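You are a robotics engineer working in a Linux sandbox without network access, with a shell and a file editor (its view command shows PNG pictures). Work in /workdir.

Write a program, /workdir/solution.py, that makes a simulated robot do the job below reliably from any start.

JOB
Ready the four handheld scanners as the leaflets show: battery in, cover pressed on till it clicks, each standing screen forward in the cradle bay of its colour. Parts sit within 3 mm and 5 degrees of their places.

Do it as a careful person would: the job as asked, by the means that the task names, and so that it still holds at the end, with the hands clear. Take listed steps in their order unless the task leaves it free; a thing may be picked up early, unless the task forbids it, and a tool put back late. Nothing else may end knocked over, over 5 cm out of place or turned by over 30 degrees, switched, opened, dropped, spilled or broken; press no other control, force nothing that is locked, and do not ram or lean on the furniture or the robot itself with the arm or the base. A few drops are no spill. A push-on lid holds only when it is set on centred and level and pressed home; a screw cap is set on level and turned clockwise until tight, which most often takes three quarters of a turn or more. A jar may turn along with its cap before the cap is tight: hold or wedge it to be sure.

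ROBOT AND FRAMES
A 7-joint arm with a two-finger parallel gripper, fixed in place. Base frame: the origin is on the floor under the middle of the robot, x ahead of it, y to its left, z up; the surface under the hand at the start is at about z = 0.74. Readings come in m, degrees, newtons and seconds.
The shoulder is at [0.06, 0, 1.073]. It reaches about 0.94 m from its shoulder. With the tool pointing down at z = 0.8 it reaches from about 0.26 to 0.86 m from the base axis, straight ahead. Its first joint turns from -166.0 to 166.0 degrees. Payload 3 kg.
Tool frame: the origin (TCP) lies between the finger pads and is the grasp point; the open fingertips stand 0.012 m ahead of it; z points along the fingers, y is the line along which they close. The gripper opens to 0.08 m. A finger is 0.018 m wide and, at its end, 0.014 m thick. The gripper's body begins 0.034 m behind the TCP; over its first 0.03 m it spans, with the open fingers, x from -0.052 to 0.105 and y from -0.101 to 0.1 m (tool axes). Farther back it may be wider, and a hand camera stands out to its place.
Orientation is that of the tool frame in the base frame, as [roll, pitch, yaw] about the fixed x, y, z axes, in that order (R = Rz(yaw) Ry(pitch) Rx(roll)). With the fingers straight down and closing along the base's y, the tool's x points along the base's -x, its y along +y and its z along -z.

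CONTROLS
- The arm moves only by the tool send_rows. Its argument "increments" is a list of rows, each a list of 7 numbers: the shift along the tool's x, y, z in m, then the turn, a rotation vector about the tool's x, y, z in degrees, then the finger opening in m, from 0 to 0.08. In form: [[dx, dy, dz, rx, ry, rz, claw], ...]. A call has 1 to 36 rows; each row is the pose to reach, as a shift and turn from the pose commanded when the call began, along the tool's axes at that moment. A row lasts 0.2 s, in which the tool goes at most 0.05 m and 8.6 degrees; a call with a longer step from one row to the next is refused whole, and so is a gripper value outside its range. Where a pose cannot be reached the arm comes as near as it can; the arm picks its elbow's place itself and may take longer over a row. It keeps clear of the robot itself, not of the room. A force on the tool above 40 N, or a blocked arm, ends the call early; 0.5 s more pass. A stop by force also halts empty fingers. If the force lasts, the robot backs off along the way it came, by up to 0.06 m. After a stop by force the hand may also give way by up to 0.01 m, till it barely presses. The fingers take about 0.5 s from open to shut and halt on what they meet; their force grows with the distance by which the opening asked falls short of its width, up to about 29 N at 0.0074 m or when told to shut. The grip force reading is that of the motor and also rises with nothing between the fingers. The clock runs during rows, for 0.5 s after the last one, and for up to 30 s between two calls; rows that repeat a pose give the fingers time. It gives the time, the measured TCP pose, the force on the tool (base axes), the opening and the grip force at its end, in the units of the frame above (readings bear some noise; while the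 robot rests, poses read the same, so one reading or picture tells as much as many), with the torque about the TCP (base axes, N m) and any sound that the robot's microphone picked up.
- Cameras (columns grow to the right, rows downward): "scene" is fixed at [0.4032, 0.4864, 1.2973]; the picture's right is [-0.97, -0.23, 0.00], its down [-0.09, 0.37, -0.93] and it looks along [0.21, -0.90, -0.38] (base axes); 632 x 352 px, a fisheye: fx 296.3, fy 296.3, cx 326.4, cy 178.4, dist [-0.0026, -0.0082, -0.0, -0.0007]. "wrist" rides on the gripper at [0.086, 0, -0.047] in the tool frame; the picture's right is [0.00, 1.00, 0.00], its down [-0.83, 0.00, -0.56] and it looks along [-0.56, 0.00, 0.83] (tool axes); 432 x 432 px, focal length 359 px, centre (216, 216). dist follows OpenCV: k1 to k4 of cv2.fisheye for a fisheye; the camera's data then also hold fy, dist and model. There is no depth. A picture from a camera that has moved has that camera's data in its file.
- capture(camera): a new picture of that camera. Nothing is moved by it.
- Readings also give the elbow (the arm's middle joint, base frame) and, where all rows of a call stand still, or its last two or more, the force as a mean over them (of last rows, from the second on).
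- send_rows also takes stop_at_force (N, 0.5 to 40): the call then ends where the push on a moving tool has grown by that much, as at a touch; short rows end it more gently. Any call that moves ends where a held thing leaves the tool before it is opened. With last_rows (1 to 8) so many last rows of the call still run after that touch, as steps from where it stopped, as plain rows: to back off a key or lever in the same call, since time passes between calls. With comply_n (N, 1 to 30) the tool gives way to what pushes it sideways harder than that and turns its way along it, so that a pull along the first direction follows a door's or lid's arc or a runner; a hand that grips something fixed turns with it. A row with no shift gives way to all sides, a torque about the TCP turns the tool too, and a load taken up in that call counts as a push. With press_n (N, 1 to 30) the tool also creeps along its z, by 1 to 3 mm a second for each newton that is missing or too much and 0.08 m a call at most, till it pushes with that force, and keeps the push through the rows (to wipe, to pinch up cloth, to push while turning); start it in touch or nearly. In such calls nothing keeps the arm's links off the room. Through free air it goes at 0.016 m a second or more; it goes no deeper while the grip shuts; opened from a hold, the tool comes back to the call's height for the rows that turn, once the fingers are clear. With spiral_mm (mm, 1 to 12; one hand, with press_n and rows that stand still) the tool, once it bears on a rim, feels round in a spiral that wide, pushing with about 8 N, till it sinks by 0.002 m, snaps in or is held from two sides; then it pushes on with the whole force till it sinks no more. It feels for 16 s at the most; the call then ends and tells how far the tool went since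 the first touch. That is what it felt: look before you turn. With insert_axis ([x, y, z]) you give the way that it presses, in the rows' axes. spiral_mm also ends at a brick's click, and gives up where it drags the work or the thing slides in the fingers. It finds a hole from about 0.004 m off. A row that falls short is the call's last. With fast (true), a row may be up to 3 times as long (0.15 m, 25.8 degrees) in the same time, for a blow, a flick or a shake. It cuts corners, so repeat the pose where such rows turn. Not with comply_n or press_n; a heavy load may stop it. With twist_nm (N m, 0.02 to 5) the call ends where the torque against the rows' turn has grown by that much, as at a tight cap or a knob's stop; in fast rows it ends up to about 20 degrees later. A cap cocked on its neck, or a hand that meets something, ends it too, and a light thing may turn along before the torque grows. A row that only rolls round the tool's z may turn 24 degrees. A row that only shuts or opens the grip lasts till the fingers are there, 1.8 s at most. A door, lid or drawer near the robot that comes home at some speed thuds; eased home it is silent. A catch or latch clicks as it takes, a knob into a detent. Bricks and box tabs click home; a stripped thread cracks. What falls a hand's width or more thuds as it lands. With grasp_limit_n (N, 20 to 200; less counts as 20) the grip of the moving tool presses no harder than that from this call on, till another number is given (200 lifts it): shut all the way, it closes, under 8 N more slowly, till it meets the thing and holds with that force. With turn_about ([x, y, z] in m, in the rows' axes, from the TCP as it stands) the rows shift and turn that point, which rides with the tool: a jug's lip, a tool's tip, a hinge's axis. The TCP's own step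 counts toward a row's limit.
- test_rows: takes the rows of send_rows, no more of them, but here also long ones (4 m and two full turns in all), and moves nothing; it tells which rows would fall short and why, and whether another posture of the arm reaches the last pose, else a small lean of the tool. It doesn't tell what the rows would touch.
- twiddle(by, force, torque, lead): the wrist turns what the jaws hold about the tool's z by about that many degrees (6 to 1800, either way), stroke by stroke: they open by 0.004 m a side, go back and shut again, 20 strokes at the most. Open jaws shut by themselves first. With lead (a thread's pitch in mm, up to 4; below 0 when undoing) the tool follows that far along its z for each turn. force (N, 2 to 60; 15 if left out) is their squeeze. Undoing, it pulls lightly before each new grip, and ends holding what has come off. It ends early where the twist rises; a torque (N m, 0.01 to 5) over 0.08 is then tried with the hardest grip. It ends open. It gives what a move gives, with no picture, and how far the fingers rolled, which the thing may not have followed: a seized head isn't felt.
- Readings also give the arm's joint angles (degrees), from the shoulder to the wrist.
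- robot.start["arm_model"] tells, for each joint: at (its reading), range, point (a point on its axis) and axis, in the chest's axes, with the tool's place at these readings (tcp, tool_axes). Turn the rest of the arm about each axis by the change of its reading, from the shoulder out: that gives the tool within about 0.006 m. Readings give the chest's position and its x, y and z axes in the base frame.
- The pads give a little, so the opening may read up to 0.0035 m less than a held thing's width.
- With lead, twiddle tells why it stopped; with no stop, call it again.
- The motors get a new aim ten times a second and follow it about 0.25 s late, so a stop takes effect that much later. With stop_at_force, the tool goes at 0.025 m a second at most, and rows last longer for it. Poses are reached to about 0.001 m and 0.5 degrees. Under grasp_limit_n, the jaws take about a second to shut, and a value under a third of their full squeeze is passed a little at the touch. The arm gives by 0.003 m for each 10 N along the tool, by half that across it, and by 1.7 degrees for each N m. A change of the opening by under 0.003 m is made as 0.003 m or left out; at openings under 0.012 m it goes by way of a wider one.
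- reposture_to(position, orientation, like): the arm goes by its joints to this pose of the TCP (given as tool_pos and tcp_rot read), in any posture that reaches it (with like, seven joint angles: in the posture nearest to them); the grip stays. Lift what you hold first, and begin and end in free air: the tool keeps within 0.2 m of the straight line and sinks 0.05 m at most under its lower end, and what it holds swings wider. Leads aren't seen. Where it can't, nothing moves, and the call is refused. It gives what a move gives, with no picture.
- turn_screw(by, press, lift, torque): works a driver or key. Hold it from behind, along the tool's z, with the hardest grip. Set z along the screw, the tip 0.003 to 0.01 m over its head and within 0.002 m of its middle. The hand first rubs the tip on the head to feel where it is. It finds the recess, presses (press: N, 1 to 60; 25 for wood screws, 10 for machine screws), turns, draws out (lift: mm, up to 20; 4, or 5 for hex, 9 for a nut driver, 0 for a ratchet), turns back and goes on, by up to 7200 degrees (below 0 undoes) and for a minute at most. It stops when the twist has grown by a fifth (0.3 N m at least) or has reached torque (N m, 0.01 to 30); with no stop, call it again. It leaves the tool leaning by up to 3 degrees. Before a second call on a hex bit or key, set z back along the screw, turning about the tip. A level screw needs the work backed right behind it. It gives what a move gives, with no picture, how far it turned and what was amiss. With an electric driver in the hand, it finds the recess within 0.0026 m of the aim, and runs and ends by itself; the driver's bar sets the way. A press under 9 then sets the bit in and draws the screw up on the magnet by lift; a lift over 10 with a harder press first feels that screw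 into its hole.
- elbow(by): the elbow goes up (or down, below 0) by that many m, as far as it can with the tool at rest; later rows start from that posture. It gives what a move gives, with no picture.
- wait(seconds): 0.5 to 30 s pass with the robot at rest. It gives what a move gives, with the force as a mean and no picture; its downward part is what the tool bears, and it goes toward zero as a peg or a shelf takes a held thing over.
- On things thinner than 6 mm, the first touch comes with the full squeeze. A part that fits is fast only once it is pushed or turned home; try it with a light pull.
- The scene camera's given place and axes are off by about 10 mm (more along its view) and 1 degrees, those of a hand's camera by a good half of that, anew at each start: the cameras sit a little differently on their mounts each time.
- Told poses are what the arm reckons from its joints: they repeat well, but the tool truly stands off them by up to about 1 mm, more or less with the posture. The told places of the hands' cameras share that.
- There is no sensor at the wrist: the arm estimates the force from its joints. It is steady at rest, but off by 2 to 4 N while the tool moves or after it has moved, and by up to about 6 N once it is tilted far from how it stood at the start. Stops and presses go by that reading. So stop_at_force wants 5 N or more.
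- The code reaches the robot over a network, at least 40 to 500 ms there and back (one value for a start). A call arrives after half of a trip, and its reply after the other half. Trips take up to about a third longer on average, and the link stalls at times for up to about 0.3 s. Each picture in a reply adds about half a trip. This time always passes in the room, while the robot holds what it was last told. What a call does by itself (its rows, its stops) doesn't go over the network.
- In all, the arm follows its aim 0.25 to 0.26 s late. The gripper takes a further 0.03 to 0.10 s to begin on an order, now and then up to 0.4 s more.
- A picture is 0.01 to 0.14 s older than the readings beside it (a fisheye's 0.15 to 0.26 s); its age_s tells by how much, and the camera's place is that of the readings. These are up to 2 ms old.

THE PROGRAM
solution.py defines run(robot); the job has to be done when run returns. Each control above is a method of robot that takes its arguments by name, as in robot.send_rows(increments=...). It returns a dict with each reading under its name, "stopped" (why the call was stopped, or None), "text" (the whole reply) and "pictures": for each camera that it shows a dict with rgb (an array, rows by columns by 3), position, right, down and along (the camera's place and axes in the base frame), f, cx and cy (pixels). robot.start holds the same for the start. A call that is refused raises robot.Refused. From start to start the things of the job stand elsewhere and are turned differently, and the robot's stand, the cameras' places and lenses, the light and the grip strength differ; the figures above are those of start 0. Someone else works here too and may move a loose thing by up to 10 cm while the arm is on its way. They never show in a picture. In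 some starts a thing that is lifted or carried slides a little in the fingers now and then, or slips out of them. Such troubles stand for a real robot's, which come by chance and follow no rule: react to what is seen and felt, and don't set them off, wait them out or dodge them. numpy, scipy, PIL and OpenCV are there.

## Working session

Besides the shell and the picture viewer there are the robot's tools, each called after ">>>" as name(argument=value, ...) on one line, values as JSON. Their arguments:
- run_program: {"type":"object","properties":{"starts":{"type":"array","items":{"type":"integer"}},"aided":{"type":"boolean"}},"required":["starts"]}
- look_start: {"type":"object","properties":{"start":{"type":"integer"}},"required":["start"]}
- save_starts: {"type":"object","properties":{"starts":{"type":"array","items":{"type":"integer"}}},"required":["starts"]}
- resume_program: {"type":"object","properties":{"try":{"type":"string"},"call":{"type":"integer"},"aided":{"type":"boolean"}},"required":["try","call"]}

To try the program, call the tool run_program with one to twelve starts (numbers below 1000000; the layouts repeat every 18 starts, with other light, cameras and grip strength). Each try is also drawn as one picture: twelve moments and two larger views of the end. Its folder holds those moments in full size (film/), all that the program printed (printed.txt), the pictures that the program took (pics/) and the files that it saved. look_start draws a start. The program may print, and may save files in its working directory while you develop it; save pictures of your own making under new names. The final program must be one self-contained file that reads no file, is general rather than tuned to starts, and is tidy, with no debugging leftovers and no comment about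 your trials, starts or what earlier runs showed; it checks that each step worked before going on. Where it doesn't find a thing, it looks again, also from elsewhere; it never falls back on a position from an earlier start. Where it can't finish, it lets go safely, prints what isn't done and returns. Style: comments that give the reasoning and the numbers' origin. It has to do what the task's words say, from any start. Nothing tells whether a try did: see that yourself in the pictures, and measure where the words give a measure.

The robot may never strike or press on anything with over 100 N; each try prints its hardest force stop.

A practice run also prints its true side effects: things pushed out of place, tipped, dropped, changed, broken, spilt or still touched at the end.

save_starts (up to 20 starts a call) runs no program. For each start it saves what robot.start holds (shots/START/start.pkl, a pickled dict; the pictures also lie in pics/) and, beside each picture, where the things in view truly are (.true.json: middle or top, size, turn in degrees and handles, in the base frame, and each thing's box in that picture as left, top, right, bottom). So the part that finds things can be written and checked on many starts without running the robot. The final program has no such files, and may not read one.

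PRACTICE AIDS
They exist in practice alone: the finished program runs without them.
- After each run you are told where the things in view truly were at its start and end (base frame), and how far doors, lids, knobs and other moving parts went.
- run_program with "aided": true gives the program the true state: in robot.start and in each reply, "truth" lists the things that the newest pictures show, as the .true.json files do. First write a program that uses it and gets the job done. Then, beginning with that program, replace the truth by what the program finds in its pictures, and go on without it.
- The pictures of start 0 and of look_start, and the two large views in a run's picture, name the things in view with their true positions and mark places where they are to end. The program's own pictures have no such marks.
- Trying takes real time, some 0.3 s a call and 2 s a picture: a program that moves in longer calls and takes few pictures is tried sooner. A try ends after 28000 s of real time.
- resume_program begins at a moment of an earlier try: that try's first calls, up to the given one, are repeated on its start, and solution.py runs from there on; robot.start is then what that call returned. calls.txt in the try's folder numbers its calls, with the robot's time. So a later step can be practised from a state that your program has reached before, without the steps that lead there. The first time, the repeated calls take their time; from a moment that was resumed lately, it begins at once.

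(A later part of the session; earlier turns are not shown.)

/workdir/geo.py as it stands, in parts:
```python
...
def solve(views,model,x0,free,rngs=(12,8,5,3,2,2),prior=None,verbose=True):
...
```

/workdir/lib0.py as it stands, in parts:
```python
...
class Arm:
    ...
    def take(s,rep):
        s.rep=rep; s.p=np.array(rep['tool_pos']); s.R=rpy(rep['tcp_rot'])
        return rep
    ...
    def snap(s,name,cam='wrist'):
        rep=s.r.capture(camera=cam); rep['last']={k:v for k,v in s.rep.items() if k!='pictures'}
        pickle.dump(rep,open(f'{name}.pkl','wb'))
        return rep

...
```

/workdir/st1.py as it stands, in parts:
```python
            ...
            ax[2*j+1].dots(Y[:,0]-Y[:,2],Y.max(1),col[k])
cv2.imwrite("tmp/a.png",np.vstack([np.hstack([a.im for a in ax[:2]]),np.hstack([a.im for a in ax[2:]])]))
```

View /workdir/tmp/b.png

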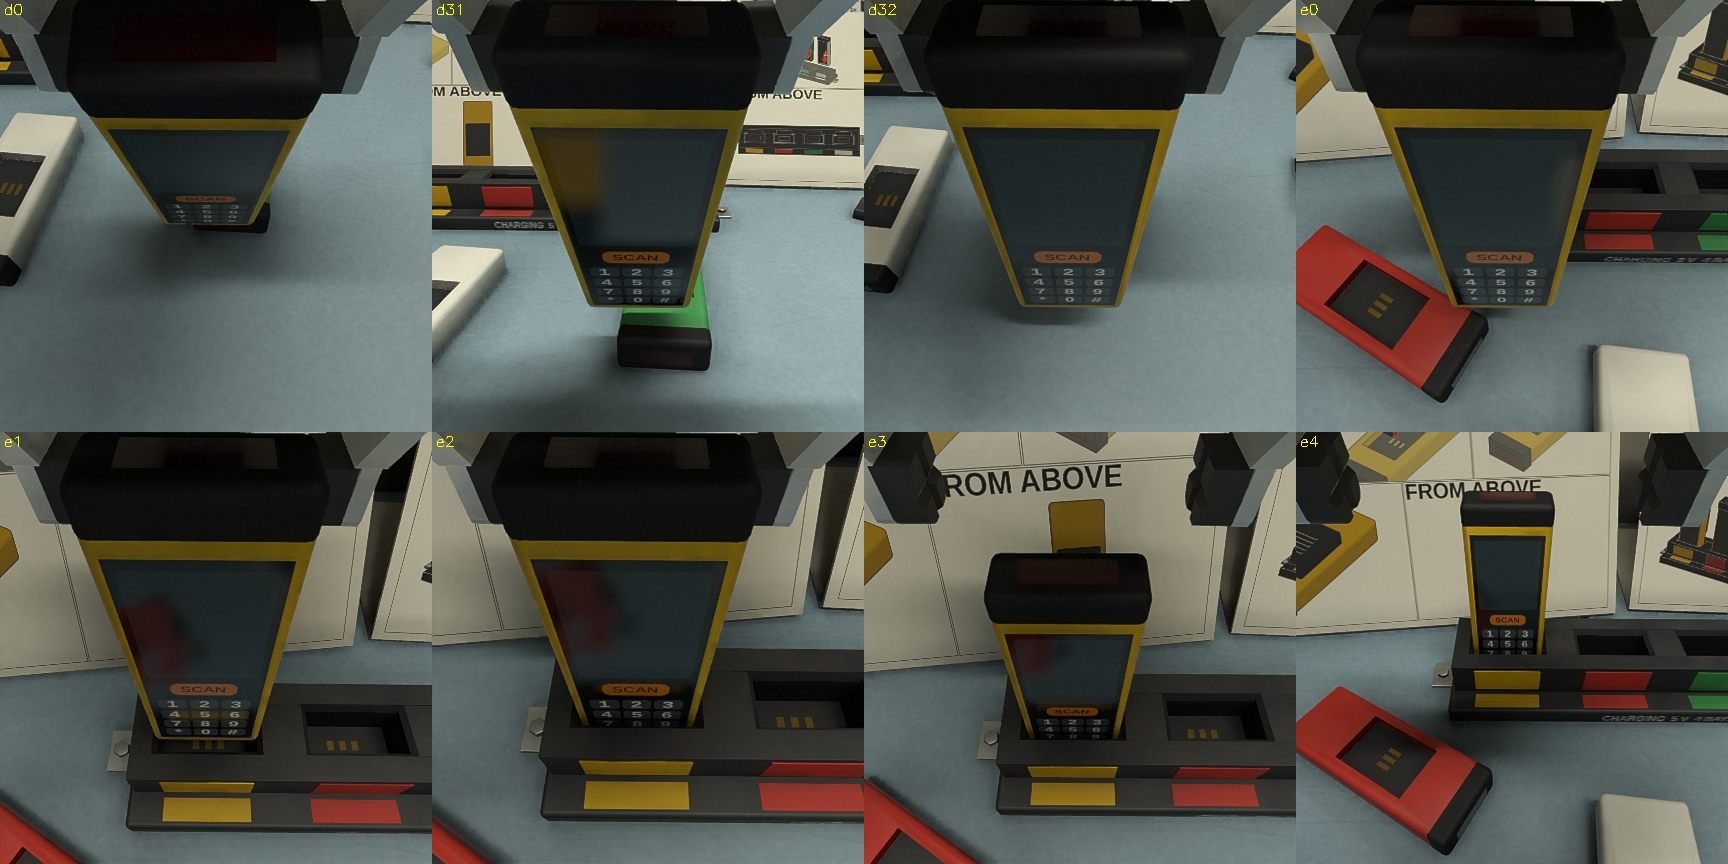

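```bash
mkdir -p /workdir/src && cd /workdir/src && cat > p1_head.py <<'E'
"""Ready four handheld scanners: battery in, cover clicked on, upright in the bay of their colour.

All seeing is done with the wrist camera. Things are found by their colour and then measured by
fitting their known outlines to the picture's edges. Lengths are in m, angles in degrees.
"""
from itertools import product

import cv2
import numpy as np
from scipy.ndimage import gaussian_filter1d
from scipy.spatial.transform import Rotation

# ------------------------------------------------------------------------------------ geometry

X, Y, Z = np.eye(3)


def frame(place=(0, 0, 0), turn=(0, 0, 0)):
    """The 4 x 4 pose with this origin and this rotation vector."""
    pose = np.eye(4)
    pose[:3, :3] = cv2.Rodrigues(np.radians(np.array(turn, float)))[0]
    pose[:3, 3] = place
    return pose


def inv(pose):
    return np.linalg.inv(pose)


def carry(pose, points):
    return points @ pose[:3, :3].T + pose[:3, 3]


def bearing(vector):
    return np.degrees(np.arctan2(vector[1], vector[0]))


def angle(u, v):
    return np.degrees(np.arccos(np.clip(u @ v, -1, 1)))


def wrap(degrees, low=-180):
    return (degrees - low) % 360 + low


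def gap(a, b):
    """How far apart the origins of two poses are."""
    return np.linalg.norm(a[:3, 3] - b[:3, 3])


def ramp(value, zero, one):
    return np.clip((value - zero) / (one - zero), 0, 1)


def grid(*axes):
    return np.array(list(product(*axes)), float)


def nudge(pose, twist, axes):
    """The pose shifted along and turned about the given axes, round its own origin."""
    moved = frame(turn=axes @ twist[3:]) @ pose
    moved[:3, 3] = pose[:3, 3] + axes @ twist[:3]
    return moved


def box_distance(points, box):
    """Distance of each point from a box (pose, half sizes); below zero inside it."""
    beyond = np.abs(carry(inv(box[0]), points)) - box[1]
    return np.linalg.norm(np.maximum(beyond, 0), axis=1) + np.minimum(beyond.max(1), 0)


def hidden(eye, points, boxes):
    """Which points are behind or in one of the boxes, seen from the eye."""
    behind = np.zeros(len(points), bool)
    for pose, half in boxes:
        back = inv(pose)
        start = carry(back, eye)
        way = carry(back, points) - start + 1e-12
        low, high = (-half - start) / way, (half - start) / way
        enter, leave = np.minimum(low, high).max(1), np.maximum(low, high).min(1)
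        behind |= (enter < leave) & (enter < 1) & (leave > 0)
    return behind


E
cat > p2_things.py <<'E'
# -------------------------------------------------------------------------------------- things
# The sizes were measured on the things themselves, by fitting these outlines to close pictures
# from several sides. A thing's origin is its middle. A scanner's x points to its black head and
# its z out of its back, where the battery goes.

COLOURS = ("yellow", "red", "green", "white")
HALF = {"scanner": np.array([0.0748, 0.0277, 0.012]),
        "battery": np.array([0.029, 0.019, 0.0085]),
        "cover": np.array([0.033, 0.023, 0.0065])}
ROUNDING = {"scanner": 0.0038, "battery": 0.002, "cover": 0.0024}
HEAD_X = 0.062                                   # where the black head begins
WELL_X, WELL_HALF = 0.0037, (0.02975, 0.01975)   # the battery well: 0.75 mm of play a side
GLASS_X, GLASS_HALF = -0.007, (0.0635, 0.0235)   # screen and keys, on the front
# The battery stands 9 mm proud of its 8 mm deep well; the cover sits over it on the back.
SEAT = {"battery": frame((WELL_X, 0, 0.0125)), "cover": frame((WELL_X, 0, 0.0185))}
# The cradle's origin is on the table under the middle of its row of bays; x points to its rear.
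BAYS_Y = (0.132, 0.044, -0.044, -0.132)
BAY_FLOOR, BAY_MOUTH = 0.016, 0.046
CRADLE_BOXES = [(frame((0, 0, 0.023)), np.array([0.030, 0.176, 0.023])),
                (frame((-0.0085, 0, 0.008)), np.array([0.041, 0.182, 0.008])),
                (frame((0, 0, 0.004)), np.array([0.014, 0.205, 0.004]))]   # the bolted tabs
FLAT_LABEL, UPRIGHT_LABEL = (-0.0393, 0, 0.0161), (-0.0302, 0, 0.0313)

# An outline is an array of edge points. An edge between two faces (normals a and b) counts only
# where it is a silhouette. A painted edge lies on face a, and b leads out of the colour.
EDGE = np.dtype([("at", float, 3), ("along", float, 3), ("a", float, 3), ("b", float, 3),
                 ("radius", float), ("painted", bool), ("colour", "U6")])


def edge(middle, half_way, a, b, colour, radius=0.0, painted=False):
    """Points about 4 mm apart on the edge that runs half_way to either side of the middle."""
    length = np.linalg.norm(half_way)
    count = max(3, round(length / 0.002))
    return np.array([(middle + step * half_way, half_way / length, a, b, radius, painted, colour)
                     for step in np.linspace(-1, 1, count + 2)[1:-1]], EDGE)


def box_outline(half, radius, colour, middle=(0, 0, 0)):
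    core = np.diag(half - radius)
    return np.concatenate([
        edge(middle + s * core[i] + t * core[j], core[3 - i - j],
             s * np.eye(3)[i], t * np.eye(3)[j], colour, radius)
        for (i, j), s, t in product(((0, 1), (0, 2), (1, 2)), (-1, 1), (-1, 1))])


def rim(middle, u, v, face, colour, outward, painted=True):
    """A rectangle (half sides u, v) on a face: a patch of the colour, or an opening in it."""
    return np.concatenate([
        edge(middle + s * across, 0.92 * along, face,
             outward * s * across / np.linalg.norm(across), colour, painted=painted)
        for (across, along), s in product(((u, v), (v, u)), (-1, 1))])


def scanner_outline(colour, covered):
    half, radius = HALF["scanner"], ROUNDING["scanner"]
    body = box_outline(half, radius, colour)
    body["colour"][body["at"][:, 0] > HEAD_X] = "black"
    pieces = [body, rim(GLASS_X * X - half[2] * Z, GLASS_HALF[0] * X, GLASS_HALF[1] * Y, -Z,
                        colour, -1)]
    for (face, along), side in product(((Z, Y), (Y, Z)), (-1, 1)):
        pieces.append(edge(HEAD_X * X + side * half * face, (half - radius) * along, side * face,
                           X, colour, painted=True))
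    if covered:
        pieces.append(box_outline(HALF["cover"], ROUNDING["cover"], "black", SEAT["cover"][:3, 3]))
    else:
        pieces.append(rim(WELL_X * X + half[2] * Z, WELL_HALF[0] * X, WELL_HALF[1] * Y, Z,
                          colour, -1, painted=False))
    return np.concatenate(pieces)


def cradle_outline():
    """The two colour labels in front of each bay, all brighter than the black cradle."""
    return np.concatenate([
        rim(y * Y + middle, height, 0.0261 * Y, face, "light", 1) for y in BAYS_Y
        for middle, height, face in ((FLAT_LABEL, 0.0066 * X, Z), (UPRIGHT_LABEL, 0.0116 * Z, -X))])


class Thing:
    """A scanner, a battery, a cover or the cradle, and what is known of it."""

    def __init__(self, kind, colour=None, pose=None):
        self.kind, self.pose = kind, pose
        self.colour = colour or {"battery": "blue", "cover": "black", "cradle": "light"}[kind]
        self.half = HALF.get(kind)
        self.name = f"{colour} {kind}" if colour else kind
        self.fitted = []        # what a scanner has been given so far
        self.docked = False
        self.lost = False       # no longer where its pose says
        self.redraw()

    def redraw(self):
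        if self.kind == "scanner":
            self.outline = scanner_outline(self.colour, "cover" in self.fitted)
        elif self.kind == "cradle":
            self.outline = cradle_outline()
        else:
            self.outline = box_outline(self.half, ROUNDING[self.kind], self.colour)

    def boxes(self, pose=None, grow=0.0):
        pose = self.pose if pose is None else pose
        own = CRADLE_BOXES if self.kind == "cradle" else [(np.eye(4), self.half)]
        own = own + [(SEAT[part], HALF[part]) for part in self.fitted]
        return [(pose @ place, half + grow) for place, half in own]

    def silhouette(self, pose, eye):
        """The outline's points that show from the eye; b becomes the way out of the colour."""
        points = self.outline.copy()
        eye = carry(inv(pose), eye)
        sight = eye - points["at"]
        a, b, painted = points["a"], points["b"], points["painted"]
        # A rounded edge shows where its surface normal is square to the line of sight.
        normal = np.cross(points["along"], sight)
        normal /= np.linalg.norm(normal, axis=1, keepdims=True)
        normal *= np.sign((normal * (a + b)).sum(1, keepdims=True))
        shows = np.where(painted, (a * sight).sum(1) > 0.2 * np.linalg.norm(sight, axis=1),
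                         ((normal * a).sum(1) > 0) & ((normal * b).sum(1) > 0))
        points["at"] += points["radius"][:, None] * normal
        points["b"][~painted] = normal[~painted]
        points = points[shows]
        if self.fitted:
            # The boxes are shrunk so that their square corners do not hide the rounded edges.
            points = points[~hidden(eye, points["at"], self.boxes(np.eye(4), -0.0014))]
        return points


E
cat > p3_see.py <<'E'
# -------------------------------------------------------------------------------------- seeing

# Hue and saturation of each paint in the plane of log(red / green) and log(blue / green), with
# the table's colour as the white balance. Shadows leave these ratios alone.
PAINTS = {"red": (-10, 1.2), "yellow": (-75, 1.4), "green": (-133, 0.8), "blue": (143, 0.7)}
CELL = 0.004                      # of the top-down maps, which span 1.1 m round the base
PLAN_AXIS = np.arange(-1.1, 1.1, CELL)
# How far a fit may be expected to move a thing: shifts, then turns. Zero holds it.
ON_TABLE = (0.02, 0.02, 0, 0, 0, 20)
CLOSE_UP = (0.02, 0.02, 0.002, 0, 0, 20)
ANYHOW = (0.01, 0.01, 0.01, 10, 10, 10)


def table_colour(rgb):
    """The blue-grey table's colour in this light, and the share of the picture that has it."""
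    pixels = cv2.GaussianBlur(rgb, (0, 0), 1.5)[::4, ::4].reshape(-1, 3)
    tint = np.log((pixels[:, ::2] + 2) / (pixels[:, 1:2] + 2))
    mode = np.array([-0.17, 0.06])                # its tint in neutral light
    for reach in (0.12, 0.08, 0.05):
        near = np.linalg.norm(tint - mode, axis=1) < reach
        if not near.any():
            return np.array([110.0, 130.0, 138.0]), 0.0
        mode = np.median(tint[near], axis=0)
    return np.median(pixels[near], axis=0), near.mean()


class Camera:
    """What all pictures share: the mount's error and the table's colour and height."""

    def __init__(self):
        self.error = np.eye(4)
        self.doubt = 0.007        # of the camera's place, till it is calibrated
        self.white = None
        self.table = 0.74


class View:
    """One wrist picture, with the hand's state at that moment."""

    def __init__(self, picture, tool, opening, camera):
        self.rgb = picture["rgb"].astype(np.float32)
        self.told = frame(picture["position"])
        axes = np.transpose([picture[name] for name in ("right", "down", "along")])
        self.told[:3, :3] = Rotation.from_matrix(axes).as_matrix()
        self.focal = picture["f"]
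        self.centre = np.array([picture["cx"], picture["cy"]]) - 0.5   # pixel middles are whole
        self.tool, self.opening, self.camera = tool, opening, camera
        self.held = []            # boxes of what is in the hand
        self.maps = None

    @property
    def eye(self):
        return (self.told @ self.camera.error)[:3, 3]

    def project(self, points, error=None):
        local = carry(inv(self.told @ (self.camera.error if error is None else error)), points)
        return self.centre + self.focal * local[..., :2] / np.maximum(local[..., 2:], 1e-3)

    def shows(self, points, boxes=()):
        """Which points are in the picture and not behind the fingers or the boxes."""
        pixels = self.project(points)
        inside = ((pixels > 3) & (pixels < np.array(self.rgb.shape[1::-1]) - 4)).all(1)
        half = np.array([0.011, 0.015, 0.027]) + self.camera.doubt
        fingers = [(self.tool @ frame((0, side * (self.opening / 2 + 0.016), -0.015)), half)
                   for side in (-1, 1)]
        return inside & ~hidden(self.eye, points, fingers + list(boxes))

    def layer(self, name):
        """A map that is about 1 higher on the named colour than on the table."""
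        if self.maps is None:
            level = np.log((cv2.GaussianBlur(self.rgb, (0, 0), 1) + 2) / (self.camera.white + 2))
            level = level.astype(np.float32)
            a, b, light = level[..., 0] - level[..., 1], level[..., 2] - level[..., 1], level.max(2)
            saturation, hue = np.hypot(a, b), bearing((a, b))
            self.maps = {paint: ramp(saturation, 0.3 * full, 0.7 * full)
                         * ramp(np.abs(wrap(hue - own)), 35, 18)
                         for paint, (own, full) in PAINTS.items()}
            # Black and white are both 0.2 warmer than the table; their brightness tells which.
            grey = ramp(a - b, 0.04, 0.17) * ramp(saturation, 0.5, 0.3)
            self.maps.update(white=0.7 * grey + 0.4 * light, black=0.6 * (grey - light),
                             light=light, table=ramp(saturation, 0.13, 0.07), rgb=self.rgb)
        return self.maps[name]

    def read(self, name, pixels):
        pixels = np.asarray(pixels, np.float32)
        rows = pixels.reshape(len(pixels), -1, 2)
        values = cv2.remap(self.layer(name), rows, None, cv2.INTER_LINEAR,
                           borderMode=cv2.BORDER_REPLICATE)
        return values.reshape(pixels.shape[:-1] + values.shape[2:])

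    def read_own(self, colours, pixels):
        """For each point (first axis), the map of that point's own colour."""
        values = np.zeros(pixels.shape[:-1], np.float32)
        for colour in set(colours):
            values[colours == colour] = self.read(colour, pixels[colours == colour])
        return values

    def from_above(self, height):
        """The cells of the level plane at this height that show: map indices, and pixels."""
        cells = np.stack(np.meshgrid(PLAN_AXIS, PLAN_AXIS, indexing="ij"), -1)
        near = np.linalg.norm(cells - self.eye[:2], axis=2) < 0.75
        points = np.c_[cells[near], np.full(near.sum(), height)]
        good = self.shows(points, self.held)
        return tuple(np.argwhere(near)[good].T), self.project(points[good])


def image_normals(view, pose, points):
    """Where outline points lie in the picture, and the unit normals out of their colour."""
    pixels, along, out = (view.project(carry(pose, points["at"] + 1e-4 * step))
                          for step in (0, points["along"], points["b"]))
    normal = (along - pixels)[:, ::-1] * [1, -1]
    normal *= np.sign((normal * (out - pixels)).sum(1, keepdims=True))
    return pixels, normal / (np.linalg.norm(normal, axis=1, keepdims=True) + 1e-12)


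class Match:
    """The picture's edges that lie within reach (pixels) of a thing's outline at a pose."""

    def __init__(self, view, thing, pose, reach, boxes=()):
        points = thing.silhouette(pose, view.eye)
        shows = view.shows(carry(pose, points["at"]), boxes)
        self.view, self.seen = view, shows.mean()
        self.points = points = points[shows]
        self.pixels, self.normal = image_normals(view, pose, points)
        self.offset = self.weight = np.zeros(len(points))
        self.found = self.pixels
        if not len(points):
            return
        steps = np.arange(-reach - 3, reach + 3.1, 0.5)
        across = self.pixels[:, None] + steps[:, None] * self.normal[:, None]
        sideways = self.normal[:, None, ::-1] * [1, -1]
        lines = [across + shift * sideways for shift in (-1.5, 0, 1.5)]
        rgb = np.mean([view.read("rgb", line) for line in lines], 0)
        colour = np.mean([view.read_own(points["colour"], line) for line in lines], 0)
        # The colour's fall from 2.5 px inside to 2.5 px outside says which edge is the thing's
        # own and not a shadow's; the steepest change of the picture says where exactly it is.
        slope = np.linalg.norm(gaussian_filter1d(rgb, 1.3, axis=1, order=1), axis=2)[:, 5:-5]
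        fall = np.clip(colour[:, :-10] - colour[:, 10:], 0, 0.7)
        steps, mid = steps[6:-6], slope[:, 1:-1]
        peak = (mid >= slope[:, :-2]) & (mid >= slope[:, 2:])
        merit = peak * np.sqrt(mid) * fall[:, 1:-1] ** 2 * np.exp(-0.5 * (steps / reach) ** 2)
        row, best = np.arange(len(points)), merit.argmax(1)
        before, top, after = (slope[row, best + k] for k in range(3))
        self.offset = steps[best] + 0.25 * (after - before) / (2 * top - before - after + 1e-6)
        self.weight = (merit[row, best] > 0) * ramp(fall[row, best + 1], 0.1, 0.3)
        self.offset = np.where(self.weight > 0, self.offset, 0)
        self.found = self.pixels + self.offset[:, None] * self.normal

    @property
    def quality(self):
        """The share of the showing outline that has its edge within about 1.5 px."""
        good = self.weight * ramp(np.abs(self.offset), 2.0, 1.0)
        return good.sum() / max(len(good), 15)

    def misfit(self, pose, error=None):
        pixels = self.view.project(carry(pose, self.points["at"]), error)
        return ((pixels - self.found) * self.normal).sum(1)


def least_misfit(misfit, weight, leeway, start, scale):
    """Robust Gauss-Newton steps; leeway is each value's expected distance from zero."""
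    leeway, values = np.array(leeway, float), start.copy()
    units = np.diag(leeway)[leeway > 0]
    for _ in range(4):
        now = misfit(values)
        slopes = np.transpose([(misfit(values + 1e-3 * unit) - now) / 1e-3 for unit in units])
        trust = weight / (1 + (now / scale) ** 2)
        pull = slopes.T @ (trust * now) + values[leeway > 0] / leeway[leeway > 0]
        values -= np.linalg.solve((slopes.T * trust) @ slopes + np.eye(len(units)), pull) @ units
    return values


def refine(view, thing, start, leeway, boxes=(), axes=np.eye(3), reaches=(7, 4, 2.5, 2.5)):
    """Pull the outline onto the picture's edges. Gives the pose and its last match."""
    twist = np.zeros(6)
    for reach in reaches:
        match = Match(view, thing, nudge(start, twist, axes), reach, boxes)
        twist = least_misfit(lambda t: match.misfit(nudge(start, t, axes)), match.weight,
                             leeway, twist, reach / 4)
    pose = nudge(start, twist, axes)
    return pose, Match(view, thing, pose, 2.5, boxes)


def search(view, thing, guesses, shifts, leeway, boxes=(), axes=np.eye(3), keep=3):
    """Try every guess at every shift for colour contrast along the outline; refine the best."""
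    ranked = []
    for guess in guesses:
        points = thing.silhouette(guess, view.eye)
        at = carry(guess, points["at"])
        shows = view.shows(at, boxes)
        if shows.sum() < 12:
            continue
        normal = image_normals(view, guess, points[shows])[1][:, None]
        pixels = view.project(at[shows, None] + shifts)
        # 2.5 mm to either side of the edge spans the steps between the shifts.
        band = normal * max(2.5, 0.0025 * view.focal / np.linalg.norm(guess[:3, 3] - view.eye))
        inner, outer = (view.read_own(points["colour"][shows], pixels + s * band) for s in (-1, 1))
        score = np.clip(inner - outer, -0.2, 0.7).sum(0) / np.sqrt(shows.sum() * len(shows))
        ranked.append((score.max(), frame(shifts[score.argmax()]) @ guess))
    ranked.sort(key=lambda entry: -entry[0])
    fits = [refine(view, thing, pose, leeway, boxes, axes) for _, pose in ranked[:keep]]
    return max(fits, key=lambda fit: fit[1].quality * fit[1].seen ** 0.3, default=(None, None))


def blobs(view, colour, plan):
    """Middles (x, y) of the patches of a colour that have table round them."""
    cells, pixels = plan
    if not len(pixels):
        return []
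    corner = np.min(cells, axis=1)
    cells = tuple(np.array(cells) - corner[:, None])

    def mean(values, radius):
        sheet = np.zeros(np.max(cells, axis=1) + 1, np.float32)
        sheet[cells] = values
        disc = cv2.getStructuringElement(cv2.MORPH_ELLIPSE, (2 * round(radius / CELL) + 1,) * 2)
        return cv2.filter2D(sheet, -1, disc / disc.sum(), borderType=cv2.BORDER_CONSTANT)

    own, table = (view.read(name, pixels[None])[0] for name in (colour, "table"))
    # 16 mm fits within the narrowest patch, a battery; 60 mm reaches past any thing's side.
    around = mean(table, 0.06)
    contrast = mean(own, 0.016) - mean(own * table, 0.06) / (around + 1e-3) * mean(1, 0.016)
    height = cv2.GaussianBlur(np.clip(contrast, 0, 0.9), (0, 0), 0.008 / CELL)
    peaks = (height == cv2.dilate(height, np.ones((7, 7)))) & (contrast > 0.45) & (around > 0.12)
    return PLAN_AXIS[np.argwhere(peaks) + corner]


def table_round(match):
    """The share of a matched outline that has bare table just outside it."""
    outer = ~match.points["painted"] & (match.points["radius"] > 0)
    if not outer.any():
        return 0.0
    return match.view.read("table", (match.pixels + 5 * match.normal)[outer]).mean()


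E
cd .. && cat > off.py <<'E'
import pickle,glob,time,sys,numpy as np,cv2
exec(''.join(open(f).read() for f in sorted(glob.glob('/workdir/src/p[0-9]*.py'))))
def loadview(f,cam):
    d=pickle.load(open(f,'rb')); l=d['last']; T=frame(l['tool_pos']); T[:3,:3]=Rotation.from_euler('xyz',l['tcp_rot'],degrees=True).as_matrix()
    v=View(d['pictures']['wrist'],T,l['opening'],cam); v.truth=d.get('truth'); v.d=d; v.name=f.split('/')[-1][:-4]; return v
def cam0():
    c=Camera(); c.error=frame(np.array([-4.75,-1.47,-3.39])/1000,np.degrees(np.array([-6.8,.5,-7.9])/1000)); c.table=0.7412; c.doubt=0.001
    c.white=table_colour(loadview('runs/004_start0/s0.pkl',c).rgb)[0]; return c
def draw(v,matches,sc=1.5,txt=''):
    im=cv2.resize(v.rgb[:,:,::-1].astype(np.uint8),None,fx=sc,fy=sc,interpolation=cv2.INTER_CUBIC)
    for m in matches:
        for p,w,o in zip(m.pixels,m.weight,m.offset):
            cv2.circle(im,tuple(((p+.5)*sc-.5).round().astype(int)),1,(0,255,0) if w>.5 and abs(o)<1.2 else (255,0,255),-1)
    im=np.ascontiguousarray(im[::-1,::-1]); cv2.putText(im,getattr(v,'name','')+' '+txt,(3,14),0,.45,(0,255,255),1); return im
def sheet(ims,cols,out='tmp/a.png'):
    ims=list(ims)
    while len(ims)%cols: ims.append(ims[0]*0)
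    cv2.imwrite(out,np.vstack([np.hstack(ims[i:i+cols]) for i in range(0,len(ims),cols)]))
def show(T): return np.round(T[:3,3]*1000,1).tolist(),np.round(Rotation.from_matrix(T[:3,:3]).as_euler('xyz',degrees=True),1).tolist()
E
cat > t1.py <<'E'
from off import *
c=cam0(); print(c.white)
ims=[]
S=Thing('scanner','yellow'); S.fitted=['battery','cover']; S.redraw()
dock=frame((0.7808,0.2322,0.7412+0.091))@frame(turn=(0,-90,0))@frame(turn=(180,0,0))
for n in ['e4','e3','e2','e1','d32','d31']:
    v=loadview(f'runs/007_start0/{n}.pkl',c)
    if n=='e2': hand=inv(v.tool)@dock
    g=dock if n in('e4','e3','e2') else v.tool@hand
    cr=Thing('cradle',pose=frame((0.7808,0.1002,0.7412)))
    p,m=refine(v,S,g,ANYHOW,cr.boxes(grow=-0.002)[:1] if n in('e4','e3','e2') else [])
    print(n,show(inv(dock)@p),show(inv(v.tool)@p),round(m.quality,2),round(m.seen,2))
    for key in sorted({(bool(q['painted']),str(q['colour']),tuple(q['along'].round()),tuple(np.round(q['at']*(1-abs(q['along']))*1000/4)*4)) for q in m.points}):
        sel=[i for i,q in enumerate(m.points) if key==(bool(q['painted']),str(q['colour']),tuple(q['along'].round()),tuple(np.round(q['at']*(1-abs(q['along']))*1000/4)*4))]
        if n in('e3','d32'): print('   ',key[0],key[1],np.array(key[2]),np.array(key[3]),len(sel),np.median(m.offset[sel]).round(2),m.weight[sel].mean().round(1))
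    ims.append(draw(v,[m],1.2))
sheet(ims,3)
E
python3 t1.py
```

```text
[107.75001 122.75359 122.75739]
e4 ([0.7, 0.3, 0.1], [0.3, 0.5, 0.0]) ([-95.1, -0.7, 148.6], [1.2, 80.4, -179.4]) 0.94 0.78
e3 ([0.7, 0.2, 0.1], [0.0, 0.1, 0.0]) ([-2.5, -0.1, 108.6], [-162.1, 89.1, 17.9]) 1.0 0.78
    False black [0. 0. 1.] [ 72. -28.  -0.] 4 0.56 1.0
    False black [0. 0. 1.] [72. 28. -0.] 4 0.38 1.0
    False black [0. 1. 0.] [72. -0. 12.] 12 -0.02 1.0
    False black [1. 0. 0.] [  0. -28.  -8.] 2 0.59 1.0
    False black [1. 0. 0.] [ 0. 28. -8.] 2 0.44 1.0
    False yellow [1. 0. 0.] [ -0. -28.  -8.] 28 0.3 1.0
    False yellow [1. 0. 0.] [-0. 28. -8.] 28 0.15 1.0
    True yellow [0. 1. 0.] [ 56.  -0. -12.] 11 0.39 1.0
    True yellow [0. 1. 0.] [ 64.  -0. -12.] 12 0.26 1.0
    True yellow [1. 0. 0.] [ -0. -24. -12.] 25 0.31 1.0
    True yellow [1. 0. 0.] [ -0.  24. -12.] 25 0.23 1.0
e2 ([0.5, 0.5, -0.3], [-0.0, 0.5, -0.0]) ([9.6, 0.3, 63.4], [176.9, 88.3, -3.1]) 0.98 0.72
e1 ([40.5, -0.4, -0.2], [-0.1, 0.6, -0.1]) ([9.5, 0.7, 63.7], [179.4, 88.3, -0.6]) 0.92 0.94
d32 ([44.2, 231.7, -290.9], [0.1, 0.8, -0.1]) ([8.8, 0.3, 63.7], [175.3, 88.3, -4.8]) 0.84 0.94
    False black [0. 0. 1.] [ 72. -28.  -0.] 4 1.56 1.0
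    False black [0. 0. 1.] [72. 28. -0.] 4 0.2 0.3
    False black [1. 0. 0.] [  0. -28.  -8.] 2 1.05 0.5
    False black [1. 0. 0.] [ 0. 28. -8.] 2 0.01 0.7
    False yellow [0. 1. 0.] [-72.  -0. -12.] 12 0.0 0.0
    False yellow [1. 0. 0.] [ -0. -28.  -8.] 34 0.24 1.0
    False yellow [1. 0. 0.] [-0. 28. -8.] 34 0.01 1.0
    True yellow [0. 1. 0.] [-72.  -0. -12.] 11 0.0 0.0
    True yellow [0. 1. 0.] [ 56.  -0. -12.] 11 0.32 1.0
    True yellow [0. 1. 0.] [ 64.  -0. -12.] 12 0.11 1.0
    True yellow [1. 0. 0.] [ -0. -24. -12.] 29 0.23 1.0
    True yellow [1. 0. 0.] [ -0.  24. -12.] 29 0.07 1.0
d31 ([28.0, 231.9, -256.9], [-0.1, 31.4, -0.1]) ([9.3, 0.6, 63.9], [178.9, 88.3, -0.9]) 0.87 0.94
```

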